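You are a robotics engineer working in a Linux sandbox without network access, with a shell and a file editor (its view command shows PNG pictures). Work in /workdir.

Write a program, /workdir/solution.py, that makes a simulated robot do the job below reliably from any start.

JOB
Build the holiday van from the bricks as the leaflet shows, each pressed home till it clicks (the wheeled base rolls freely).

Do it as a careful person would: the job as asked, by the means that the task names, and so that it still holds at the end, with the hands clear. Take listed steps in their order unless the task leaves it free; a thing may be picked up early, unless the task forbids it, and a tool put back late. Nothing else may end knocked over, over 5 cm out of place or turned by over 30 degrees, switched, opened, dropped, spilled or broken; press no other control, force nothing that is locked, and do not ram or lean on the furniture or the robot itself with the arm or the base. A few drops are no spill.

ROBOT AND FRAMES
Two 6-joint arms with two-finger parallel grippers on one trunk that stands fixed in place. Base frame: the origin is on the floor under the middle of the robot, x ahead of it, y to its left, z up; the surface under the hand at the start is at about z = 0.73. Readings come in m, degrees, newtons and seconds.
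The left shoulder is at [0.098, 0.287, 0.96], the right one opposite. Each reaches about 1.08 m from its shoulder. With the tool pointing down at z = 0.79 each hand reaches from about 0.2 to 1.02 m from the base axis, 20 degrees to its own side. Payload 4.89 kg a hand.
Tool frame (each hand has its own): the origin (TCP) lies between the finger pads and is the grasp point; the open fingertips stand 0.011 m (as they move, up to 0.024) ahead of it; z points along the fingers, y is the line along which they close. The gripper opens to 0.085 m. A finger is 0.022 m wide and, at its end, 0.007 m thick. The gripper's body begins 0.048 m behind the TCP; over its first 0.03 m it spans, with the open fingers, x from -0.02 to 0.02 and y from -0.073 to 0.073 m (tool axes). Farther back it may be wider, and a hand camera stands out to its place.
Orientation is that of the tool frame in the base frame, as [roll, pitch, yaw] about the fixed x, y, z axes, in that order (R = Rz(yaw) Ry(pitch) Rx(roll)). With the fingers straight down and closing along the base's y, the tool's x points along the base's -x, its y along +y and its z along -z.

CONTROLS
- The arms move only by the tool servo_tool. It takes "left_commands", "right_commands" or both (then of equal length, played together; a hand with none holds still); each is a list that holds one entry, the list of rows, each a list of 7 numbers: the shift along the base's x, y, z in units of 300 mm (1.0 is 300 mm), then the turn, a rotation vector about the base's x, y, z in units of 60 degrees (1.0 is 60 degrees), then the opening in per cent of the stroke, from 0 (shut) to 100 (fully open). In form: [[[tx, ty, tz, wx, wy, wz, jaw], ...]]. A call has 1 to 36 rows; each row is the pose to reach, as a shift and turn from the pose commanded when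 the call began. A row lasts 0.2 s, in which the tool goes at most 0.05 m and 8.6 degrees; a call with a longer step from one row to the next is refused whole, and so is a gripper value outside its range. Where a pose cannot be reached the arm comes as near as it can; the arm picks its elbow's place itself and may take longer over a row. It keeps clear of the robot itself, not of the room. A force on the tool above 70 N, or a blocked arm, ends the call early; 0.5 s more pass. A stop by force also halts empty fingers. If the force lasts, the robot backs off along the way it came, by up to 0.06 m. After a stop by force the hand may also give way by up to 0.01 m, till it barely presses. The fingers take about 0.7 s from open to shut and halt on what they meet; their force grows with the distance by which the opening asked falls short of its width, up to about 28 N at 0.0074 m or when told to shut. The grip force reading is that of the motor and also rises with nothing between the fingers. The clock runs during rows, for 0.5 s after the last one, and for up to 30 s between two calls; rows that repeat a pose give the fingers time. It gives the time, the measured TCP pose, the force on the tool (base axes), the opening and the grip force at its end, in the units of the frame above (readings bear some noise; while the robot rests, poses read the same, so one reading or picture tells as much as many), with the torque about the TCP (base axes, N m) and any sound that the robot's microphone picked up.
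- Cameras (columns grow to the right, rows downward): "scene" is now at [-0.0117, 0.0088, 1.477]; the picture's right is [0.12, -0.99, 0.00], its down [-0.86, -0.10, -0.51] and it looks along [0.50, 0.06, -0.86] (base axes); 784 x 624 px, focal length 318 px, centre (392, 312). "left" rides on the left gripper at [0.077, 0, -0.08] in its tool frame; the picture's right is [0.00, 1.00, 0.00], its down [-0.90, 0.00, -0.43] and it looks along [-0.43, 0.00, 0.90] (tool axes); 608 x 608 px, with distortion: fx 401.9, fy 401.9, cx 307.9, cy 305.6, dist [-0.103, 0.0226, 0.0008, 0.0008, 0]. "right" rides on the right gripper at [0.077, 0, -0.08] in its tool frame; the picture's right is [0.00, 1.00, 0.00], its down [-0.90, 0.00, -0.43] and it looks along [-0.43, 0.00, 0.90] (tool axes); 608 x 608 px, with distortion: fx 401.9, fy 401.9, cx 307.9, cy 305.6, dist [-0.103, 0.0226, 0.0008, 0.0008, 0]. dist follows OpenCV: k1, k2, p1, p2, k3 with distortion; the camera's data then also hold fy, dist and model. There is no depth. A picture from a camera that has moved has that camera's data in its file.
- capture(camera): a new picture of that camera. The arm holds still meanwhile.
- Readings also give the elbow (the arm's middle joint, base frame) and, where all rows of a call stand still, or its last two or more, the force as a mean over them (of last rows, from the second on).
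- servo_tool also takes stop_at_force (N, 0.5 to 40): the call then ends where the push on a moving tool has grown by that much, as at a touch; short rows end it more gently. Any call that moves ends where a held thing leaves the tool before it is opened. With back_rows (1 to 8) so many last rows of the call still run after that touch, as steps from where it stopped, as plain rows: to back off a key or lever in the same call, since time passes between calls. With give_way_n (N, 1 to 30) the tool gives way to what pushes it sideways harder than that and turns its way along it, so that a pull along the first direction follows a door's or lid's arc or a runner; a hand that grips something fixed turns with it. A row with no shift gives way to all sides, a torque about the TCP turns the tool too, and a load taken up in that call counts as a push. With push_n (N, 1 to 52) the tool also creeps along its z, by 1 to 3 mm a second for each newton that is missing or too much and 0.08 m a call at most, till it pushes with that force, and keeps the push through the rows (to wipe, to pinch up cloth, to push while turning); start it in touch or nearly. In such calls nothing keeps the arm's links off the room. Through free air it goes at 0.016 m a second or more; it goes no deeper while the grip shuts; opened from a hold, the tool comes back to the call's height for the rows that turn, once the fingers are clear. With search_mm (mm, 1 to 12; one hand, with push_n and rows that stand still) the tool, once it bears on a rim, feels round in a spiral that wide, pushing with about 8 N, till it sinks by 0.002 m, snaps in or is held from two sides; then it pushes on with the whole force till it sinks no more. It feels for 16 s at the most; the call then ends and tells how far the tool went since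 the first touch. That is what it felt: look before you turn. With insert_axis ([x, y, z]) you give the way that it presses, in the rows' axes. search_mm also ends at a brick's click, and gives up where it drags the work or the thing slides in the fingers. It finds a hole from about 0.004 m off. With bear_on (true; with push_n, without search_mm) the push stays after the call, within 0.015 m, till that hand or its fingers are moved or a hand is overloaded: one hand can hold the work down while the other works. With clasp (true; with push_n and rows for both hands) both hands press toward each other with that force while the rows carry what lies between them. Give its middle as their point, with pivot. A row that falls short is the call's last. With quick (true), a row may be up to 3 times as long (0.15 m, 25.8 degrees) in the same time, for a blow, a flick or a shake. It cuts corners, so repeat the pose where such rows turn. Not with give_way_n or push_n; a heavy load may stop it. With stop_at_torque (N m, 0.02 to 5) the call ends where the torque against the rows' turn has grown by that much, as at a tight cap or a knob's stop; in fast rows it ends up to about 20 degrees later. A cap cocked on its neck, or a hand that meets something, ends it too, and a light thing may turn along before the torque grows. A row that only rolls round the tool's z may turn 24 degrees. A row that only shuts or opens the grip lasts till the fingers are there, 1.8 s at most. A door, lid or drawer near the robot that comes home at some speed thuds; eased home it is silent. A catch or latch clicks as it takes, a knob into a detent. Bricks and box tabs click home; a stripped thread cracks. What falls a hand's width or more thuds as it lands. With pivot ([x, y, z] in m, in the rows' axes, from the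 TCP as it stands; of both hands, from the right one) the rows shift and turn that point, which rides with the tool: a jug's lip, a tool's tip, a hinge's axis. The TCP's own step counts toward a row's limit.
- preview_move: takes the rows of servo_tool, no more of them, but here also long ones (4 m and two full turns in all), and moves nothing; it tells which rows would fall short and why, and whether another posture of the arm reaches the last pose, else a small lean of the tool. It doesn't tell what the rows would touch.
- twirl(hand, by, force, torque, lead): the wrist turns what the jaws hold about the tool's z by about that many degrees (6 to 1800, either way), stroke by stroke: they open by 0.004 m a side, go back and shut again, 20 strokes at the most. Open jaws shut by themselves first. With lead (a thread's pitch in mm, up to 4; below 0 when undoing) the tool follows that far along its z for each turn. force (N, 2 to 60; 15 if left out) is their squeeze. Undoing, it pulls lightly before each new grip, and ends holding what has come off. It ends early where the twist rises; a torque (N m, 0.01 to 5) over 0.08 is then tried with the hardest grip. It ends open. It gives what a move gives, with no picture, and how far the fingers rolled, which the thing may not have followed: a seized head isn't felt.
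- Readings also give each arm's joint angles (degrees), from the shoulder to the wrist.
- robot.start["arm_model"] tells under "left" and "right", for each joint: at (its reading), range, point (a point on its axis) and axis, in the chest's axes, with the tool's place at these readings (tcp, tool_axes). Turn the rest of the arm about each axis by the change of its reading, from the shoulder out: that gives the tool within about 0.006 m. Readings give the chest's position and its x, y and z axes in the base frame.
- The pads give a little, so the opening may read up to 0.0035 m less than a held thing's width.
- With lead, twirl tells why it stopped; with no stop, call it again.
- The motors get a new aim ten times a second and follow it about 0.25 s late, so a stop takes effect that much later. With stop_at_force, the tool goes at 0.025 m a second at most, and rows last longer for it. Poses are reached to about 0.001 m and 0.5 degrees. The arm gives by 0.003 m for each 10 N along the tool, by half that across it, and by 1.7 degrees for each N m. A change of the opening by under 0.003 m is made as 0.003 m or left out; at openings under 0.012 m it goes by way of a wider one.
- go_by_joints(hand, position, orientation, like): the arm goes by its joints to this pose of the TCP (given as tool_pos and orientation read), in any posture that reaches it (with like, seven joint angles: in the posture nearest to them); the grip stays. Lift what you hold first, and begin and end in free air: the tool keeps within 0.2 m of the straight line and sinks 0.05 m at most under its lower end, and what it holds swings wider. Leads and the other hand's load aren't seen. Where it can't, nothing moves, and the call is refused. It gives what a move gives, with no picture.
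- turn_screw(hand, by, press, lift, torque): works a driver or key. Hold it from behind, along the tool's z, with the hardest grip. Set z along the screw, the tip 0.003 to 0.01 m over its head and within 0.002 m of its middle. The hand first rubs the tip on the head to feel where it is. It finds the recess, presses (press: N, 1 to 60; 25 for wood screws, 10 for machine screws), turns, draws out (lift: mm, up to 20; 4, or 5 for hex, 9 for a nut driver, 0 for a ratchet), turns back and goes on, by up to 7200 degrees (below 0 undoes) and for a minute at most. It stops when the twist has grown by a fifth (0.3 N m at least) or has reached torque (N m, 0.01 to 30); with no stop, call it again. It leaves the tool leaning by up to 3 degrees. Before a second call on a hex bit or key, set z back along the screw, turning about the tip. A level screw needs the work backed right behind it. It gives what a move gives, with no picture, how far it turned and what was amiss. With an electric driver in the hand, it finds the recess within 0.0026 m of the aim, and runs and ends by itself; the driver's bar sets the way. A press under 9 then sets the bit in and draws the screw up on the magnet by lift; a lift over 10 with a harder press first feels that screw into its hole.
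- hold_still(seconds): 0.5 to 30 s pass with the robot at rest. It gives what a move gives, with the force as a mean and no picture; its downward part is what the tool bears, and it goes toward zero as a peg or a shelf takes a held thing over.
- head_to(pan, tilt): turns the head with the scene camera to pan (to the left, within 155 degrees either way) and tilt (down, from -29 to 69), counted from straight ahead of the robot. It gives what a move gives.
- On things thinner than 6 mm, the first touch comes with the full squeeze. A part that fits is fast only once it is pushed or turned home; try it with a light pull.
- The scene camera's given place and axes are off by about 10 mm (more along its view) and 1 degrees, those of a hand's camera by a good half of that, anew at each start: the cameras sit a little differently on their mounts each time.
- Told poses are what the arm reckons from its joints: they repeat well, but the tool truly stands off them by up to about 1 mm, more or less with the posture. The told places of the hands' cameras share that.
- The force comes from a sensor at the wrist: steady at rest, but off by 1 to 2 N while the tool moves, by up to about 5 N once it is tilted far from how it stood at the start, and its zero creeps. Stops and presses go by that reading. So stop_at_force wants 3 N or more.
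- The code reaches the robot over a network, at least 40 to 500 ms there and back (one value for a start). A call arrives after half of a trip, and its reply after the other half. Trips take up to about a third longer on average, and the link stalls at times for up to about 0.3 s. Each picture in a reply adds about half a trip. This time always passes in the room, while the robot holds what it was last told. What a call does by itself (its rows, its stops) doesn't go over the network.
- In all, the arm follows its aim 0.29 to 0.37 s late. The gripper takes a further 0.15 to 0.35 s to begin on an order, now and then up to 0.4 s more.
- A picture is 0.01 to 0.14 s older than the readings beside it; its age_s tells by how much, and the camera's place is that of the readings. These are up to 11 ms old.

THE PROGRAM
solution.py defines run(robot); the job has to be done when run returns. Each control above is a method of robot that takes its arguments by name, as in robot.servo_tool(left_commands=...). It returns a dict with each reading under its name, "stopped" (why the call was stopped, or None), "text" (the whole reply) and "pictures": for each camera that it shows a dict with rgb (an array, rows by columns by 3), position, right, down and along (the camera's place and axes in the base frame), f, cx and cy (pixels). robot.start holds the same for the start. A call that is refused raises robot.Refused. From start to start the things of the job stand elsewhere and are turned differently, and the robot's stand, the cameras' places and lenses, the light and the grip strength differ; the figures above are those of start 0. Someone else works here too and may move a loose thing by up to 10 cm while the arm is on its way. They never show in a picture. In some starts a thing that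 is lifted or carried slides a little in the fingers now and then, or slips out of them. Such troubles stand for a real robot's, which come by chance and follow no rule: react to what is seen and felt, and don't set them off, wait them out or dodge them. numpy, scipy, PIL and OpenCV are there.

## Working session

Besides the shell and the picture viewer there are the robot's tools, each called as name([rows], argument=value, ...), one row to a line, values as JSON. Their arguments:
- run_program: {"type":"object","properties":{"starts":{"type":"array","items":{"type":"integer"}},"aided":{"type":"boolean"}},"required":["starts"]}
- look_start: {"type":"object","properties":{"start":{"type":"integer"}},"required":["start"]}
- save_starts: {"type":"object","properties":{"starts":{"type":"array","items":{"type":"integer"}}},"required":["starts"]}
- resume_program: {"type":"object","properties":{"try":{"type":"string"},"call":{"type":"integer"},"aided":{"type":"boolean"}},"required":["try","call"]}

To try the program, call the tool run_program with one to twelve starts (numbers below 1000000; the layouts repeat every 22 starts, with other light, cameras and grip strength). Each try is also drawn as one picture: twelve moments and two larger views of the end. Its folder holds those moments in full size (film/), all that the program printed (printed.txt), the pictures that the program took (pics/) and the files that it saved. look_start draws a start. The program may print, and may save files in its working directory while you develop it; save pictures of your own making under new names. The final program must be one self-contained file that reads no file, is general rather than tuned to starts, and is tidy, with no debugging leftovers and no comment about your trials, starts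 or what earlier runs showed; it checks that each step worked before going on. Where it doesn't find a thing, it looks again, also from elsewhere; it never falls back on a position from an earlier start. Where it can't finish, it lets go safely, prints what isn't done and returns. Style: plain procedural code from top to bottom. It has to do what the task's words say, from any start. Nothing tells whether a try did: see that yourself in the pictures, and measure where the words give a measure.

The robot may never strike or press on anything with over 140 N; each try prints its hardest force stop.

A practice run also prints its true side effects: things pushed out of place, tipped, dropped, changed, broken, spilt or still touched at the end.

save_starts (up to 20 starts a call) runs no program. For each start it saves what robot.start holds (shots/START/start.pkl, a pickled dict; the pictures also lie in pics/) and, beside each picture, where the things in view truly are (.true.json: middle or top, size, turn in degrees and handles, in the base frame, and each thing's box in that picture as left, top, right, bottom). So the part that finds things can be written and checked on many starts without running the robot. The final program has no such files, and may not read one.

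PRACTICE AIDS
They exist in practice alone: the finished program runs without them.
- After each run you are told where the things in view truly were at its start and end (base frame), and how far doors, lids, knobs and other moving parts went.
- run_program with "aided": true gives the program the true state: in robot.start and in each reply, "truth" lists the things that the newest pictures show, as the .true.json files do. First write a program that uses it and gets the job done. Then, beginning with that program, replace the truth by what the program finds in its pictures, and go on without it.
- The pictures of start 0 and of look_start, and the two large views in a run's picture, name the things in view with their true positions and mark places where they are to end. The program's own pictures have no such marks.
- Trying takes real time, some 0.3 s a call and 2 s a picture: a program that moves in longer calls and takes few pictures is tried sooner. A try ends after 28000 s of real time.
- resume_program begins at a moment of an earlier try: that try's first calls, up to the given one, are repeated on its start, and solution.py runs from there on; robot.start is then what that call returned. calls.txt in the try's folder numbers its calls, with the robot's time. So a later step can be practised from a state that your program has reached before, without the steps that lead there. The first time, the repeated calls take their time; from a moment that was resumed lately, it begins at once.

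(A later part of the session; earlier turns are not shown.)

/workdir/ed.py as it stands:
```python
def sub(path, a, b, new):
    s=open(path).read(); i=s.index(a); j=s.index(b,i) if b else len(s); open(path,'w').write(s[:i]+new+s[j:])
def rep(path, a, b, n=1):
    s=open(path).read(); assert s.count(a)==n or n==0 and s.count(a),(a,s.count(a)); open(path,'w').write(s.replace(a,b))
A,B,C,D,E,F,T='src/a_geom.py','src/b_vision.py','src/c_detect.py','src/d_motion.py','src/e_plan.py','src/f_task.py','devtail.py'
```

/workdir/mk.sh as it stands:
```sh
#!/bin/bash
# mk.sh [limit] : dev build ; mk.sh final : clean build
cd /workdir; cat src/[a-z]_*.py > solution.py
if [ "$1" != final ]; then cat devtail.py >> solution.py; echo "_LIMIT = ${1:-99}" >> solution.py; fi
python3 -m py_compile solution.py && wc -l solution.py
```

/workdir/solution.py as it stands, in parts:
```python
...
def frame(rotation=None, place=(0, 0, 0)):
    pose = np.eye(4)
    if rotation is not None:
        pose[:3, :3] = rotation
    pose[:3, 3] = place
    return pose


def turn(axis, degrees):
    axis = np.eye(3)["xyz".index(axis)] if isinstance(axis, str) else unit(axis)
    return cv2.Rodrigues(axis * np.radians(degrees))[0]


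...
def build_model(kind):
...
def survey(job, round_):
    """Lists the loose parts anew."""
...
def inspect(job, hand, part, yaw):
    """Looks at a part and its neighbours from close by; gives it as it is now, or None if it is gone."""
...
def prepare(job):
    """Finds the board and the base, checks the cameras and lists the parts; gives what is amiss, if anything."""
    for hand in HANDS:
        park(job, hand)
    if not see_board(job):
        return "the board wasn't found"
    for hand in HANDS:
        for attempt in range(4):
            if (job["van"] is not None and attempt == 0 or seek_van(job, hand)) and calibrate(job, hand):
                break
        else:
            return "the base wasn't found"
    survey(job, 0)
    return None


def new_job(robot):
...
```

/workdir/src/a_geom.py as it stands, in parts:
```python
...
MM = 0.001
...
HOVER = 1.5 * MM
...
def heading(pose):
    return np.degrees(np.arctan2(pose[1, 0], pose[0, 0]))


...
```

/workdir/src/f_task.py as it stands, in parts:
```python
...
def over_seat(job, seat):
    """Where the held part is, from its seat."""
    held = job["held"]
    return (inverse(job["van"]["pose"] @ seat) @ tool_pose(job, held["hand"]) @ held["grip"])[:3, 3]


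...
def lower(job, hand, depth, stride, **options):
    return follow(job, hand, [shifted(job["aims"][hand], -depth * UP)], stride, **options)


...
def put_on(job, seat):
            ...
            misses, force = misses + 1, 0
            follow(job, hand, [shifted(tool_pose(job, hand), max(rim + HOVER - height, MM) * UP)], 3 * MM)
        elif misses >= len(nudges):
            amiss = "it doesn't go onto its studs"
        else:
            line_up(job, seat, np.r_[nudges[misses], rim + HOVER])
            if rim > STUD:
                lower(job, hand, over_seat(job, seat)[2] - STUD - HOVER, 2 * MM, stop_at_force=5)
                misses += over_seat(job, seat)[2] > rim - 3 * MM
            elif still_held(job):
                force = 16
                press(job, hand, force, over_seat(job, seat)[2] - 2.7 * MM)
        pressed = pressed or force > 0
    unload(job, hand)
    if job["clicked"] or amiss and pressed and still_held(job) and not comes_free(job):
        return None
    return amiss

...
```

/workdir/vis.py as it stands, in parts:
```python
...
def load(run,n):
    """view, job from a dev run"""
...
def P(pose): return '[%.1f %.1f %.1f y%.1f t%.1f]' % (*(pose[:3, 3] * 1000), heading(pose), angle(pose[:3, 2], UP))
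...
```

```bash
cd /workdir && sed -n '421,530p;560,590p' runs/021_start108/log.txt | cut -c1-215 | grep -v "look \|see_held\|track_van"
```

```text
 991 203  > put_on ([-8.0 24.0 51.1 y0.0 t0.0])
 997 204   . l 12  [574.9 130.1 894.1 y-90.6 t179.6] [ 0.03  0.5  -0.04] F [0.1, 0.4, -0.4] w15.2 t472 
1001 205   = measure None [-2.1 0.3 60.9 y-0.0 t0.3]
1003 206   . l 2  [574.8 130.0 894.1 y-90.6 t179.6] [0.04 0.39 0.  ] F [0.2, 0.1, -0.7] w15.2 t474 
1007 207   . l 12 {'stop_at_force': 5} [575.0 129.7 853.9 y-90.6 t179.2] [0.24 0.09 0.03] F [0.3, 0.3, 0.1] w15.2 t478 
1009 208   = measure None [-0.9 0.4 21.0 y0.0 t0.7]
1012 209   . l 2  [575.1 128.5 853.9 y-90.6 t179.6] [0.38 0.19 0.27] F [-0.2, -0.2, -0.2] w15.2 t480 
1015 210   . l 9 {'stop_at_force': 5} [574.9 128.5 852.4 y-90.6 t179.6] [ 0.03  0.11 13.89] F [0.1, -0.4, 0.0] w15.2 t482 STOP stopped in row 4 (left hand): the force on the tool changed by as much as was asked; the
1018 211   = measure None [-0.0 0.1 19.8 y0.0 t0.3]
1020 212   . l 2  [574.9 128.5 853.6 y-90.6 t179.6] [0.29 0.06 0.26] F [0.0, -0.1, -0.2] w15.2 t484 
1021 213   . l 2  [574.9 128.5 853.6 y-90.6 t179.6] [0.29 0.06 0.26] F [0.0, -0.6, 0.0] w15.2 t486 
1023 214   . l 2  [574.9 128.5 853.6 y-90.6 t179.6] [0.29 0.06 0.26] F [-0.2, -0.2, -0.1] w15.2 t487 
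1025 215   . l 2  [573.8 128.5 853.8 y-90.6 t179.6] [-0.81  0.06  0.46] F [0.0, -0.2, -0.1] w15.2 t488 
1026 216   . l 2  [574.6 128.4 853.0 y-90.6 t179.6] [-0.01 -0.04 -0.34] F [0.1, -0.4, -0.3] w15.2 t490 
1029 217   . l 9 {'stop_at_force': 5} [574.6 128.3 852.4 y-90.6 t179.6] [-0.01 -0.13 13.8 ] F [-0.1, -0.8, 1.0] w15.2 t491 STOP stopped in row 4 (left hand): the force on the tool changed by as much as was asked; th
1032 218   = measure None [-0.5 -0.2 19.3 y0.0 t0.7]
1039 219   . l 2  [574.7 128.2 853.5 y-90.6 t179.6] [ 0.1  -0.1  -0.35] F [0.1, -0.6, -0.2] w15.2 t494 
1042 220   = measure None [-0.1 -0.2 20.5 y0.0 t0.6]
1044 221   . l 2  [574.6 128.3 853.5 y-90.6 t179.6] [-0.09 -0.56 -0.17] F [0.2, 0.1, -0.6] w15.2 t496 
1045 222   . l 2  [574.5 128.3 853.5 y-90.6 t179.6] [-0.19 -0.56 -0.17] F [0.4, 0.0, -0.9] w15.2 t498 
1047 223   . l 2  [574.6 129.5 853.1 y-90.6 t179.6] [-0.09  0.64 -0.57] F [0.0, -0.1, -0.5] w15.2 t499 
1048 224   . l 2  [574.6 128.4 854.1 y-90.6 t179.6] [-0.09 -0.46  0.43] F [0.2, -0.6, -0.3] w15.2 t500 
1049 225   . l 2  [574.6 128.6 854.0 y-91.0 t179.6] [-0.09 -0.26  0.33] F [0.2, -0.5, 0.2] w15.2 t502 
1053 226   . l 9 {'stop_at_force': 5} [574.5 128.5 852.4 y-91.0 t179.7] [-0.16 -0.26 13.88] F [0.3, -0.7, 0.7] w15.2 t504 STOP stopped in row 4 (left hand): the force on the tool changed by as much as was asked; the
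1056 227   = measure None [-0.1 -0.3 19.8 y-0.4 t0.1]
1062 228   . l 2  [575.5 128.5 853.5 y-90.5 t179.7] [0.37 0.02 0.2 ] F [-0.3, -0.2, -0.1] w15.2 t506 
1063 229   . l 2  [575.5 128.5 853.5 y-90.5 t179.7] [0.37 0.02 0.2 ] F [-0.4, -0.3, -0.1] w15.2 t507 
1067 230   . l 9 {'stop_at_force': 5} [575.5 128.4 852.4 y-90.5 t179.7] [ 0.22 -0.09 14.17] F [0.2, -0.2, 0.9] w15.2 t509 STOP stopped in row 3 (left hand): the force on the tool changed by as much as was asked; the
1070 231   = measure None [-0.4 0.7 19.4 y0.1 t0.3]
1076 232   . l 2  [575.4 129.5 853.6 y-90.5 t179.7] [-0.1   1.1  -0.05] F [0.0, -0.3, 0.3] w15.2 t512 
1078 233   = measure None [-1.5 0.7 20.5 y0.1 t0.4]
1080 234   . l 2  [574.4 127.5 853.4 y-90.5 t179.2] [-0.23  0.17 -0.42] F [0.5, 0.1, -0.2] w15.2 t514 
1082 235   . l 2  [574.3 127.5 854.5 y-90.5 t179.2] [-0.33  0.17  0.68] F [0.2, -0.2, -0.8] w15.2 t515 
1084 236   . l 2  [574.5 127.5 853.6 y-90.9 t179.2] [-0.13  0.17 -0.22] F [0.5, 0.1, -0.7] w15.2 t517 
1087 237   . l 9 {'stop_at_force': 5} [574.7 127.5 839.0 y-90.8 t179.2] [ 0.12  0.1  -0.  ] F [-0.4, 0.0, -0.5] w15.2 t520 
1089 238   = measure None [1.1 0.1 6.4 y-0.2 t0.6]
1091 239   . l 2  [574.4 127.4 838.3 y-90.9 t179.6] [-0.33  0.05 -0.06] F [-0.1, 0.2, -0.6] w15.2 t522 
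1098 240   . l 9  [574.9 127.1 833.4 y-90.8 t179.6] [ 0.3  -0.27  5.53] F [-3.0, 0.3, 13.8] w15.2 t525 heard: click 
1104 241   . l 3  [574.9 126.9 833.4 y-90.8 t179.6] [ 0.  -0.2  0. ] F [0.2, 0.1, -0.4] w15.2 t526 
1108 242  . l 1  [574.9 126.9 833.5 y-90.8 t179.6] [ 0.  -0.2  0.1] F [0.1, 0.2, 0.3] w28.0 t528 
1110 243  . l 4  [574.6 126.7 888.0 y-90.8 t179.6] [-0.11 -0.59 -0.4 ] F [0.0, -0.9, -0.5] w28.0 t530 
1112 244  = check_seat [1.6 -0.9 2.1 y-0.1 t1.2] 
1112 244  #### BUILD 7 window
1112 244  > fetch (window, [-8.0 -24.0 51.1 y0.0 t0.0])
1112 244   = plan_for <left window tool[325.6 406.6 775.1 y-173.4 t179.6] w16/27 down[542.0 281.2 775.1 y150.0 t160.0][526.5 290.1 742.0 y-30.0 t0.0]> 
1112 244   > inspect (left, window[319.9 406.0 737.9 y6.6 t19.7] s0.90/1.00 r305, 6.607)
1116 245    . l 14  [312.6 404.7 842.9 y-173.1 t179.8] [-0.2  -0.43 -0.09] F [0.2, -0.3, 0.3] w28.0 t535 
1121 246    = detect (window[319.2 404.0 738.1 y6.5 t18.9] s0.88/1.00 r265) 
1121 246   < inspect window[319.2 404.0 738.1 y6.5 t18.9] s0.88/1.00 r265 
1122 246   = plan_for <left window tool[325.4 406.3 775.2 y-174.5 t177.1] w16/27 down[542.0 281.2 775.1 y150.0 t160.0][526.5 290.1 742.0 y-30.0 t0.0]> 
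1122 246   > grasp (<left window tool[325.4 406.3 775.2 y-174.5 t177.1] w16/27 down[542.0 281.2 775.1 y150.0 t160.0][526.5 290.1 742.0 y-30.0 t0.0]>)
1125 247    . l 4  [326.2 409.2 830.1 y-174.4 t176.9] [-0.17  0.27 -0.04] F [0.0, -0.5, -0.1] w28.0 t541 
1128 248    . l 15 {'stop_at_force': 6} [325.8 406.3 781.2 y-174.4 t177.1] [ 0.45 -0.    5.99] F [-0.1, -0.5, 0.1] w28.0 t545  row 14 (row 14: the arm would meet the robot's body; short by 0.005 m and 0.0 degrees) 
1130 249    . l 1  [325.9 407.3 781.2 y-174.4 t177.1] [0.1 1.  0. ] F [0.3, 0.0, 0.3] w15.6 t546 
1130 249   < grasp True 
1130 249   > set_down ([542.0 281.2 775.1 y150.0 t160.0])
1134 250    . l 12  [477.0 319.4 890.7 y160.8 t166.2] [-64.99  38.25   3.83] F [0.7, 0.3, 0.2] w6.4 t549 STOP stopped in row 9 (left hand): the held thing left the tool; the commanded pose is now the measured one
1134 250    > note_loss ()
1134 250   > search_round (window, [477.  319.4 890.7])
1136 251    . l 4  [476.6 319.5 878.3 y166.5 t179.9] [-0.4   0.1   0.39] F [-0.1, -0.3, -0.4] w85.2 t552 
1139 252    = detect (plate[437.6 224.3 741.9 y42.8 t0.0] s0.74/1.00 r821, window[431.9 359.3 741.9 y170.9 t0.0] s0.69/1.00 r268) 
1139 252   < search_round True 
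1139 252   = plan_for <left window tool[431.9 359.3 782.3 y170.9 t180.0] w16/27 BUILD> 
1139 252   > inspect (left, window[431.9 359.3 741.9 y170.9 t0.0] s0.69/1.00 r268, -9.131)
1142 253    . l 4  [431.9 358.9 848.4 y171.0 t179.9] [-0.03 -0.4   0.15] F [0.7, -0.2, 0.3] w85.2 t556 
1144 254    = detect (window[432.0 359.1 741.4 y170.8 t0.0] s0.88/1.00 r383, plate[437.4 224.2 741.9 y42.8 t0.0] s0.73/1.00 r843) 
1144 254   < inspect window[432.0 359.1 741.8 y170.8 t0.0] s0.88/1.00 r383 
1144 254   = plan_for <left window tool[432.0 359.1 782.2 y170.8 t180.0] w16/27 BUILD> 
1144 254   > grasp (<left window tool[432.0 359.1 782.2 y170.8 t180.0] w16/27 BUILD>)
1147 255    . l 3  [431.4 359.4 837.1 y170.5 t179.9] [-0.56  0.31 -0.12] F [0.1, -0.1, -0.3] w27.2 t560 
1149 256    . l 15 {'stop_at_force': 6} [432.0 359.6 782.4 y170.5 t179.9] [0.04 0.51 0.18] F [0.5, -0.6, -0.4] w27.2 t564 
1152 257    . l 1  [432.0 359.6 782.4 y171.0 t179.9] [0.02 0.31 0.11] F [0.5, -0.3, -0.6] w15.2 t566 
1152 257   < grasp True 
1152 257  < fetch True 
1152 257  > put_on ([-8.0 -24.0 51.1 y0.0 t0.0])
1159 258   . l 19  [527.4 129.5 893.9 y-90.6 t179.7] [ 0.25  0.09 -0.24] F [0.0, 0.1, -0.4] w15.2 t570 
1207 275    . l 15  [399.7 419.3 1119.1 y179.7 t179.8] [-0.3 -0.7 -0.9] F [0.4, -0.4, -0.2] w28.0 t601 
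1209 276    . r 11  [356.7 -369.7 838.2 y-175.2 t179.8] [-0.45  0.41 -0.21] F [-0.7, -0.2, 0.3] w76.0 t604 
1212 277    = detect (brick[357.7 -370.4 741.6 y5.2 t0.0] s0.80/1.00 r686, red[457.8 -390.6 737.8 y43.3 t23.4] s0.75/1.00 r310) 
1212 277   < inspect brick[357.7 -370.4 741.9 y5.2 t0.0] s0.80/1.00 r686 
1212 277   = plan_for <right brick tool[357.7 -370.4 762.9 y-174.8 t180.0] w64/75 BUILD> 
1212 277   > grasp (<right brick tool[357.7 -370.4 762.9 y-174.8 t180.0] w64/75 BUILD>)
1216 278    . r 4  [357.8 -370.2 818.3 y-174.7 t179.9] [0.15 0.21 0.35] F [-0.7, -0.4, 0.4] w76.0 t609 
1220 279    . r 15 {'stop_at_force': 6} [358.2 -370.5 777.1 y-174.6 t179.5] [ 0.55 -0.09 14.15] F [0.2, -0.5, 0.2] w74.8 t612 STOP stopped in row 13 (right hand): the force on the tool changed by as much as was aske
1224 280    . r 3  [357.0 -370.5 817.7 y-175.0 t179.3] [-0.65 -0.09 -0.25] F [-0.9, -0.2, -0.3] w74.0 t614 
1224 280   < grasp False 
1224 280   = plan_for <right brick tool[357.7 -370.4 762.9 y5.2 t180.0] w64/75 BUILD> 
1224 280   > inspect (right, brick[357.7 -370.4 741.9 y5.2 t0.0] s0.80/1.00 r686, 185.2)
1227 281    . r 18  [357.6 -371.0 831.0 y67.2 t179.6] [ 0.17 -0.56 -0.36] F [-0.7, -0.2, 0.0] w74.0 t618 
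1229 282    . r 10  [357.2 -371.0 838.2 y5.0 t179.7] [-0.45 -0.59 -0.39] F [-0.8, -0.3, -0.1] w74.0 t621 
1233 283    = detect (brick[373.3 -346.8 741.6 y2.5 t0.0] s0.81/1.00 r636) 
1233 283   = plan_for <right brick tool[373.3 -346.8 763.0 y2.5 t180.0] w64/75 BUILD> 
1233 283   > inspect (right, brick[373.3 -346.8 741.9 y2.5 t0.0] s0.81/1.00 r636, 182.5)
1236 284    . r 3  [372.7 -346.5 838.4 y2.4 t179.7] [-0.6   0.28 -0.21] F [-1.1, -0.4, 0.2] w74.0 t626 
1240 285    = detect (brick[373.2 -346.5 741.4 y2.5 t0.0] s0.77/1.00 r591, red[456.7 -390.6 738.0 y43.4 t25.0] s0.74/1.00 r317) 
1240 285   < inspect brick[373.2 -346.5 741.8 y2.5 t0.0] s0.77/1.00 r591 
1240 285   = plan_for <right brick tool[373.2 -346.5 762.9 y2.5 t180.0] w64/75 BUILD> 
1240 285   > grasp (<right brick tool[373.2 -346.5 762.9 y2.5 t180.0] w64/75 BUILD>)
1243 286    . r 4  [373.5 -346.7 817.6 y2.4 t179.7] [ 0.27 -0.18 -0.29] F [-0.5, -0.2, 0.5] w74.0 t631 
1245 287    . r 15 {'stop_at_force': 6} [373.3 -346.7 763.0 y2.4 t179.7] [ 0.07 -0.18  0.11] F [-0.9, -0.1, 0.7] w74.0 t635 
1251 288    . r 1  [373.2 -346.7 763.2 y2.4 t179.9] [-0.06 -0.11  0.26] F [-1.0, 0.0, 0.4] w63.6 t637 
1251 288   < grasp True 
1251 288  < fetch True 
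1251 288  > put_on ([-48.0 0.0 70.3 y0.0 t0.0])
```

```bash
cd /workdir && python3 - <<'E'
from ed import *
rep(F,'''                misses += over_seat(job, seat)[2] > rim - 3 * MM
''','''                if over_seat(job, seat)[2] > rim - 3 * MM:
                    misses += 1
                    lower(job, hand, -HOVER, 3 * MM)
''')
E
python3 - <<'E'
import json,glob,pickle,sys
sys.path.insert(0,'/workdir')
from vis import *
for s in range(22):
    tr=json.load(open(glob.glob('/workdir/shots/%d/pics/*scene*.true.json'%s)[0]))
    print(s,[t['yaw'] for t in tr['things'] if 'base' in t['name']],end='; ')
print()
print([t for t in tr['things'] if 'base' in t['name'] or 'slop' in t['name']])
for f in sorted(glob.glob('/workdir/runs/021*/state05.pkl')):
    job,_=pickle.load(open(f,'rb')); print(f.split('/')[3],round(heading(job['van']['pose'])),round(heading(job['board'])),end='; ')
E
python3 -c "
from PIL import Image
im=Image.open('/workdir/start0/pics/000_right.png'); print(im.size)"
```

```text
0 [-92.0]; 1 [88.0]; 2 [-46.0]; 3 [-45.0]; 4 [-90.0]; 5 [-91.0]; 6 [-90.0]; 7 [-45.0]; 8 [-91.0]; 9 [-90.0]; 10 [-90.0]; 11 [-90.0]; 12 [-90.0]; 13 [-90.0]; 14 [-90.0]; 15 [-90.0]; 16 [-90.0]; 17 [-45.0]; 18 [-90.0]; 19 [-45.0]; 20 [-91.0]; 21 [-90.0]; 
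[{'name': 'dark grey wheeled base', 'centre': [0.516, 0.072, 0.76], 'size': [0.128, 0.09, 0.036], 'yaw': -90.0, 'tilt': 0, 'foot_top_z': [0.742, 0.778], 'box': [346, 262, 395, 284]}, {'name': 'blue two-by-four sloped brick', 'centre': [0.394, -0.384, 0.754], 'size': [0.032, 0.064, 0.023], 'yaw': 115.0, 'tilt': 0, 'foot_top_z': [0.742, 0.765], 'box': [535, 304, 564, 332]}]
021_start100 -90 0; 021_start102 -92 0; 021_start103 90 0; 021_start104 89 0; 021_start106 89 0; 021_start108 -91 0; 021_start90 133 44; 021_start93 89 -1; 021_start94 -91 0; 021_start96 89 0; 021_start97 89 0; 021_start98 88 0; (608, 608)
```

View /workdir/start0/pics/000_right.png

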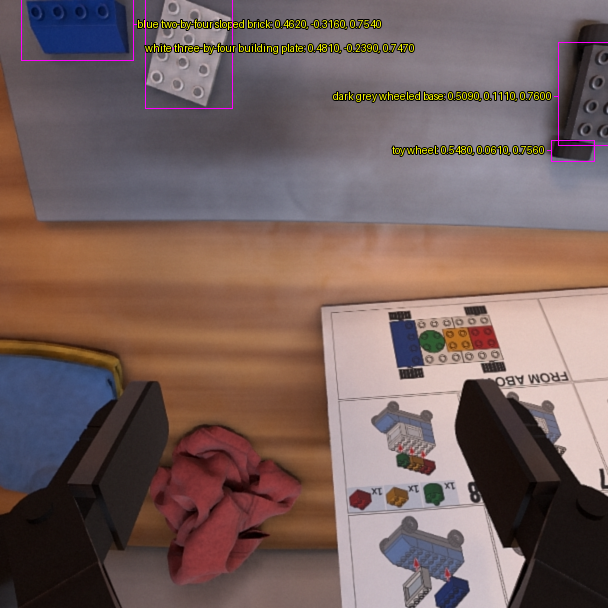

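```bash
cd /workdir && python3 - <<'E'
from ed import *
rep(F,'''            return "the base wasn't found"
    survey(job, 0)
''','''            return "the base wasn't found"
    if job["van"]["pose"][:3, 0] @ job["board"][:3, 1] > 0:  # both ends are alike; the leaflet has the front to the right
        job["van"]["pose"] = job["van"]["pose"] @ frame(turn("z", 180))
    survey(job, 0)
''')
E
python3 - <<'E'
import sys; sys.path.insert(0,'/workdir')
from vis import *
m=build_model('van'); e=m['edges'][:,:3]; d=cKDTree(e).query(e*[-1,-1,1])[0]; print(d.max(), m['low'] if 'low' in m else '', m['high'], m['middle'])
class R: 
    pass
run='021_start106'
for n in (107,121):
    v,job=load(run,n); part=[p for p in job['parts'] if p['kind']=='green'][0]
    globals()['look_from']=lambda *a:v
    import vis; vis.look_from=lambda *a:v
    r=inspect(job,'right',part,0); print(r and P(r['pose']), len(job['parts']))
E
./mk.sh && tail -3 solution.py | cut -c1-100; grep -n "_LIMIT" solution.py | head -3
```

```text
0.0008974441720063458  [0.06 0.04 0.04] [0.   0.   0.02]
[331.1 -459.8 734.2 y-1.2 t25.9] 1
[331.8 -461.7 735.3 y-1.2 t27.9] 1
1942 solution.py
    except Exception: _log(_tb.format_exc()); print(_tb.format_exc()[-600:])
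    _log('END'); print('built', len(_J['job']['built']) if _J else 0, end=' '); import resource; pri
_LIMIT = 99
1928:    if len(job['built']) >= _LIMIT: return False
1942:_LIMIT = 99
```

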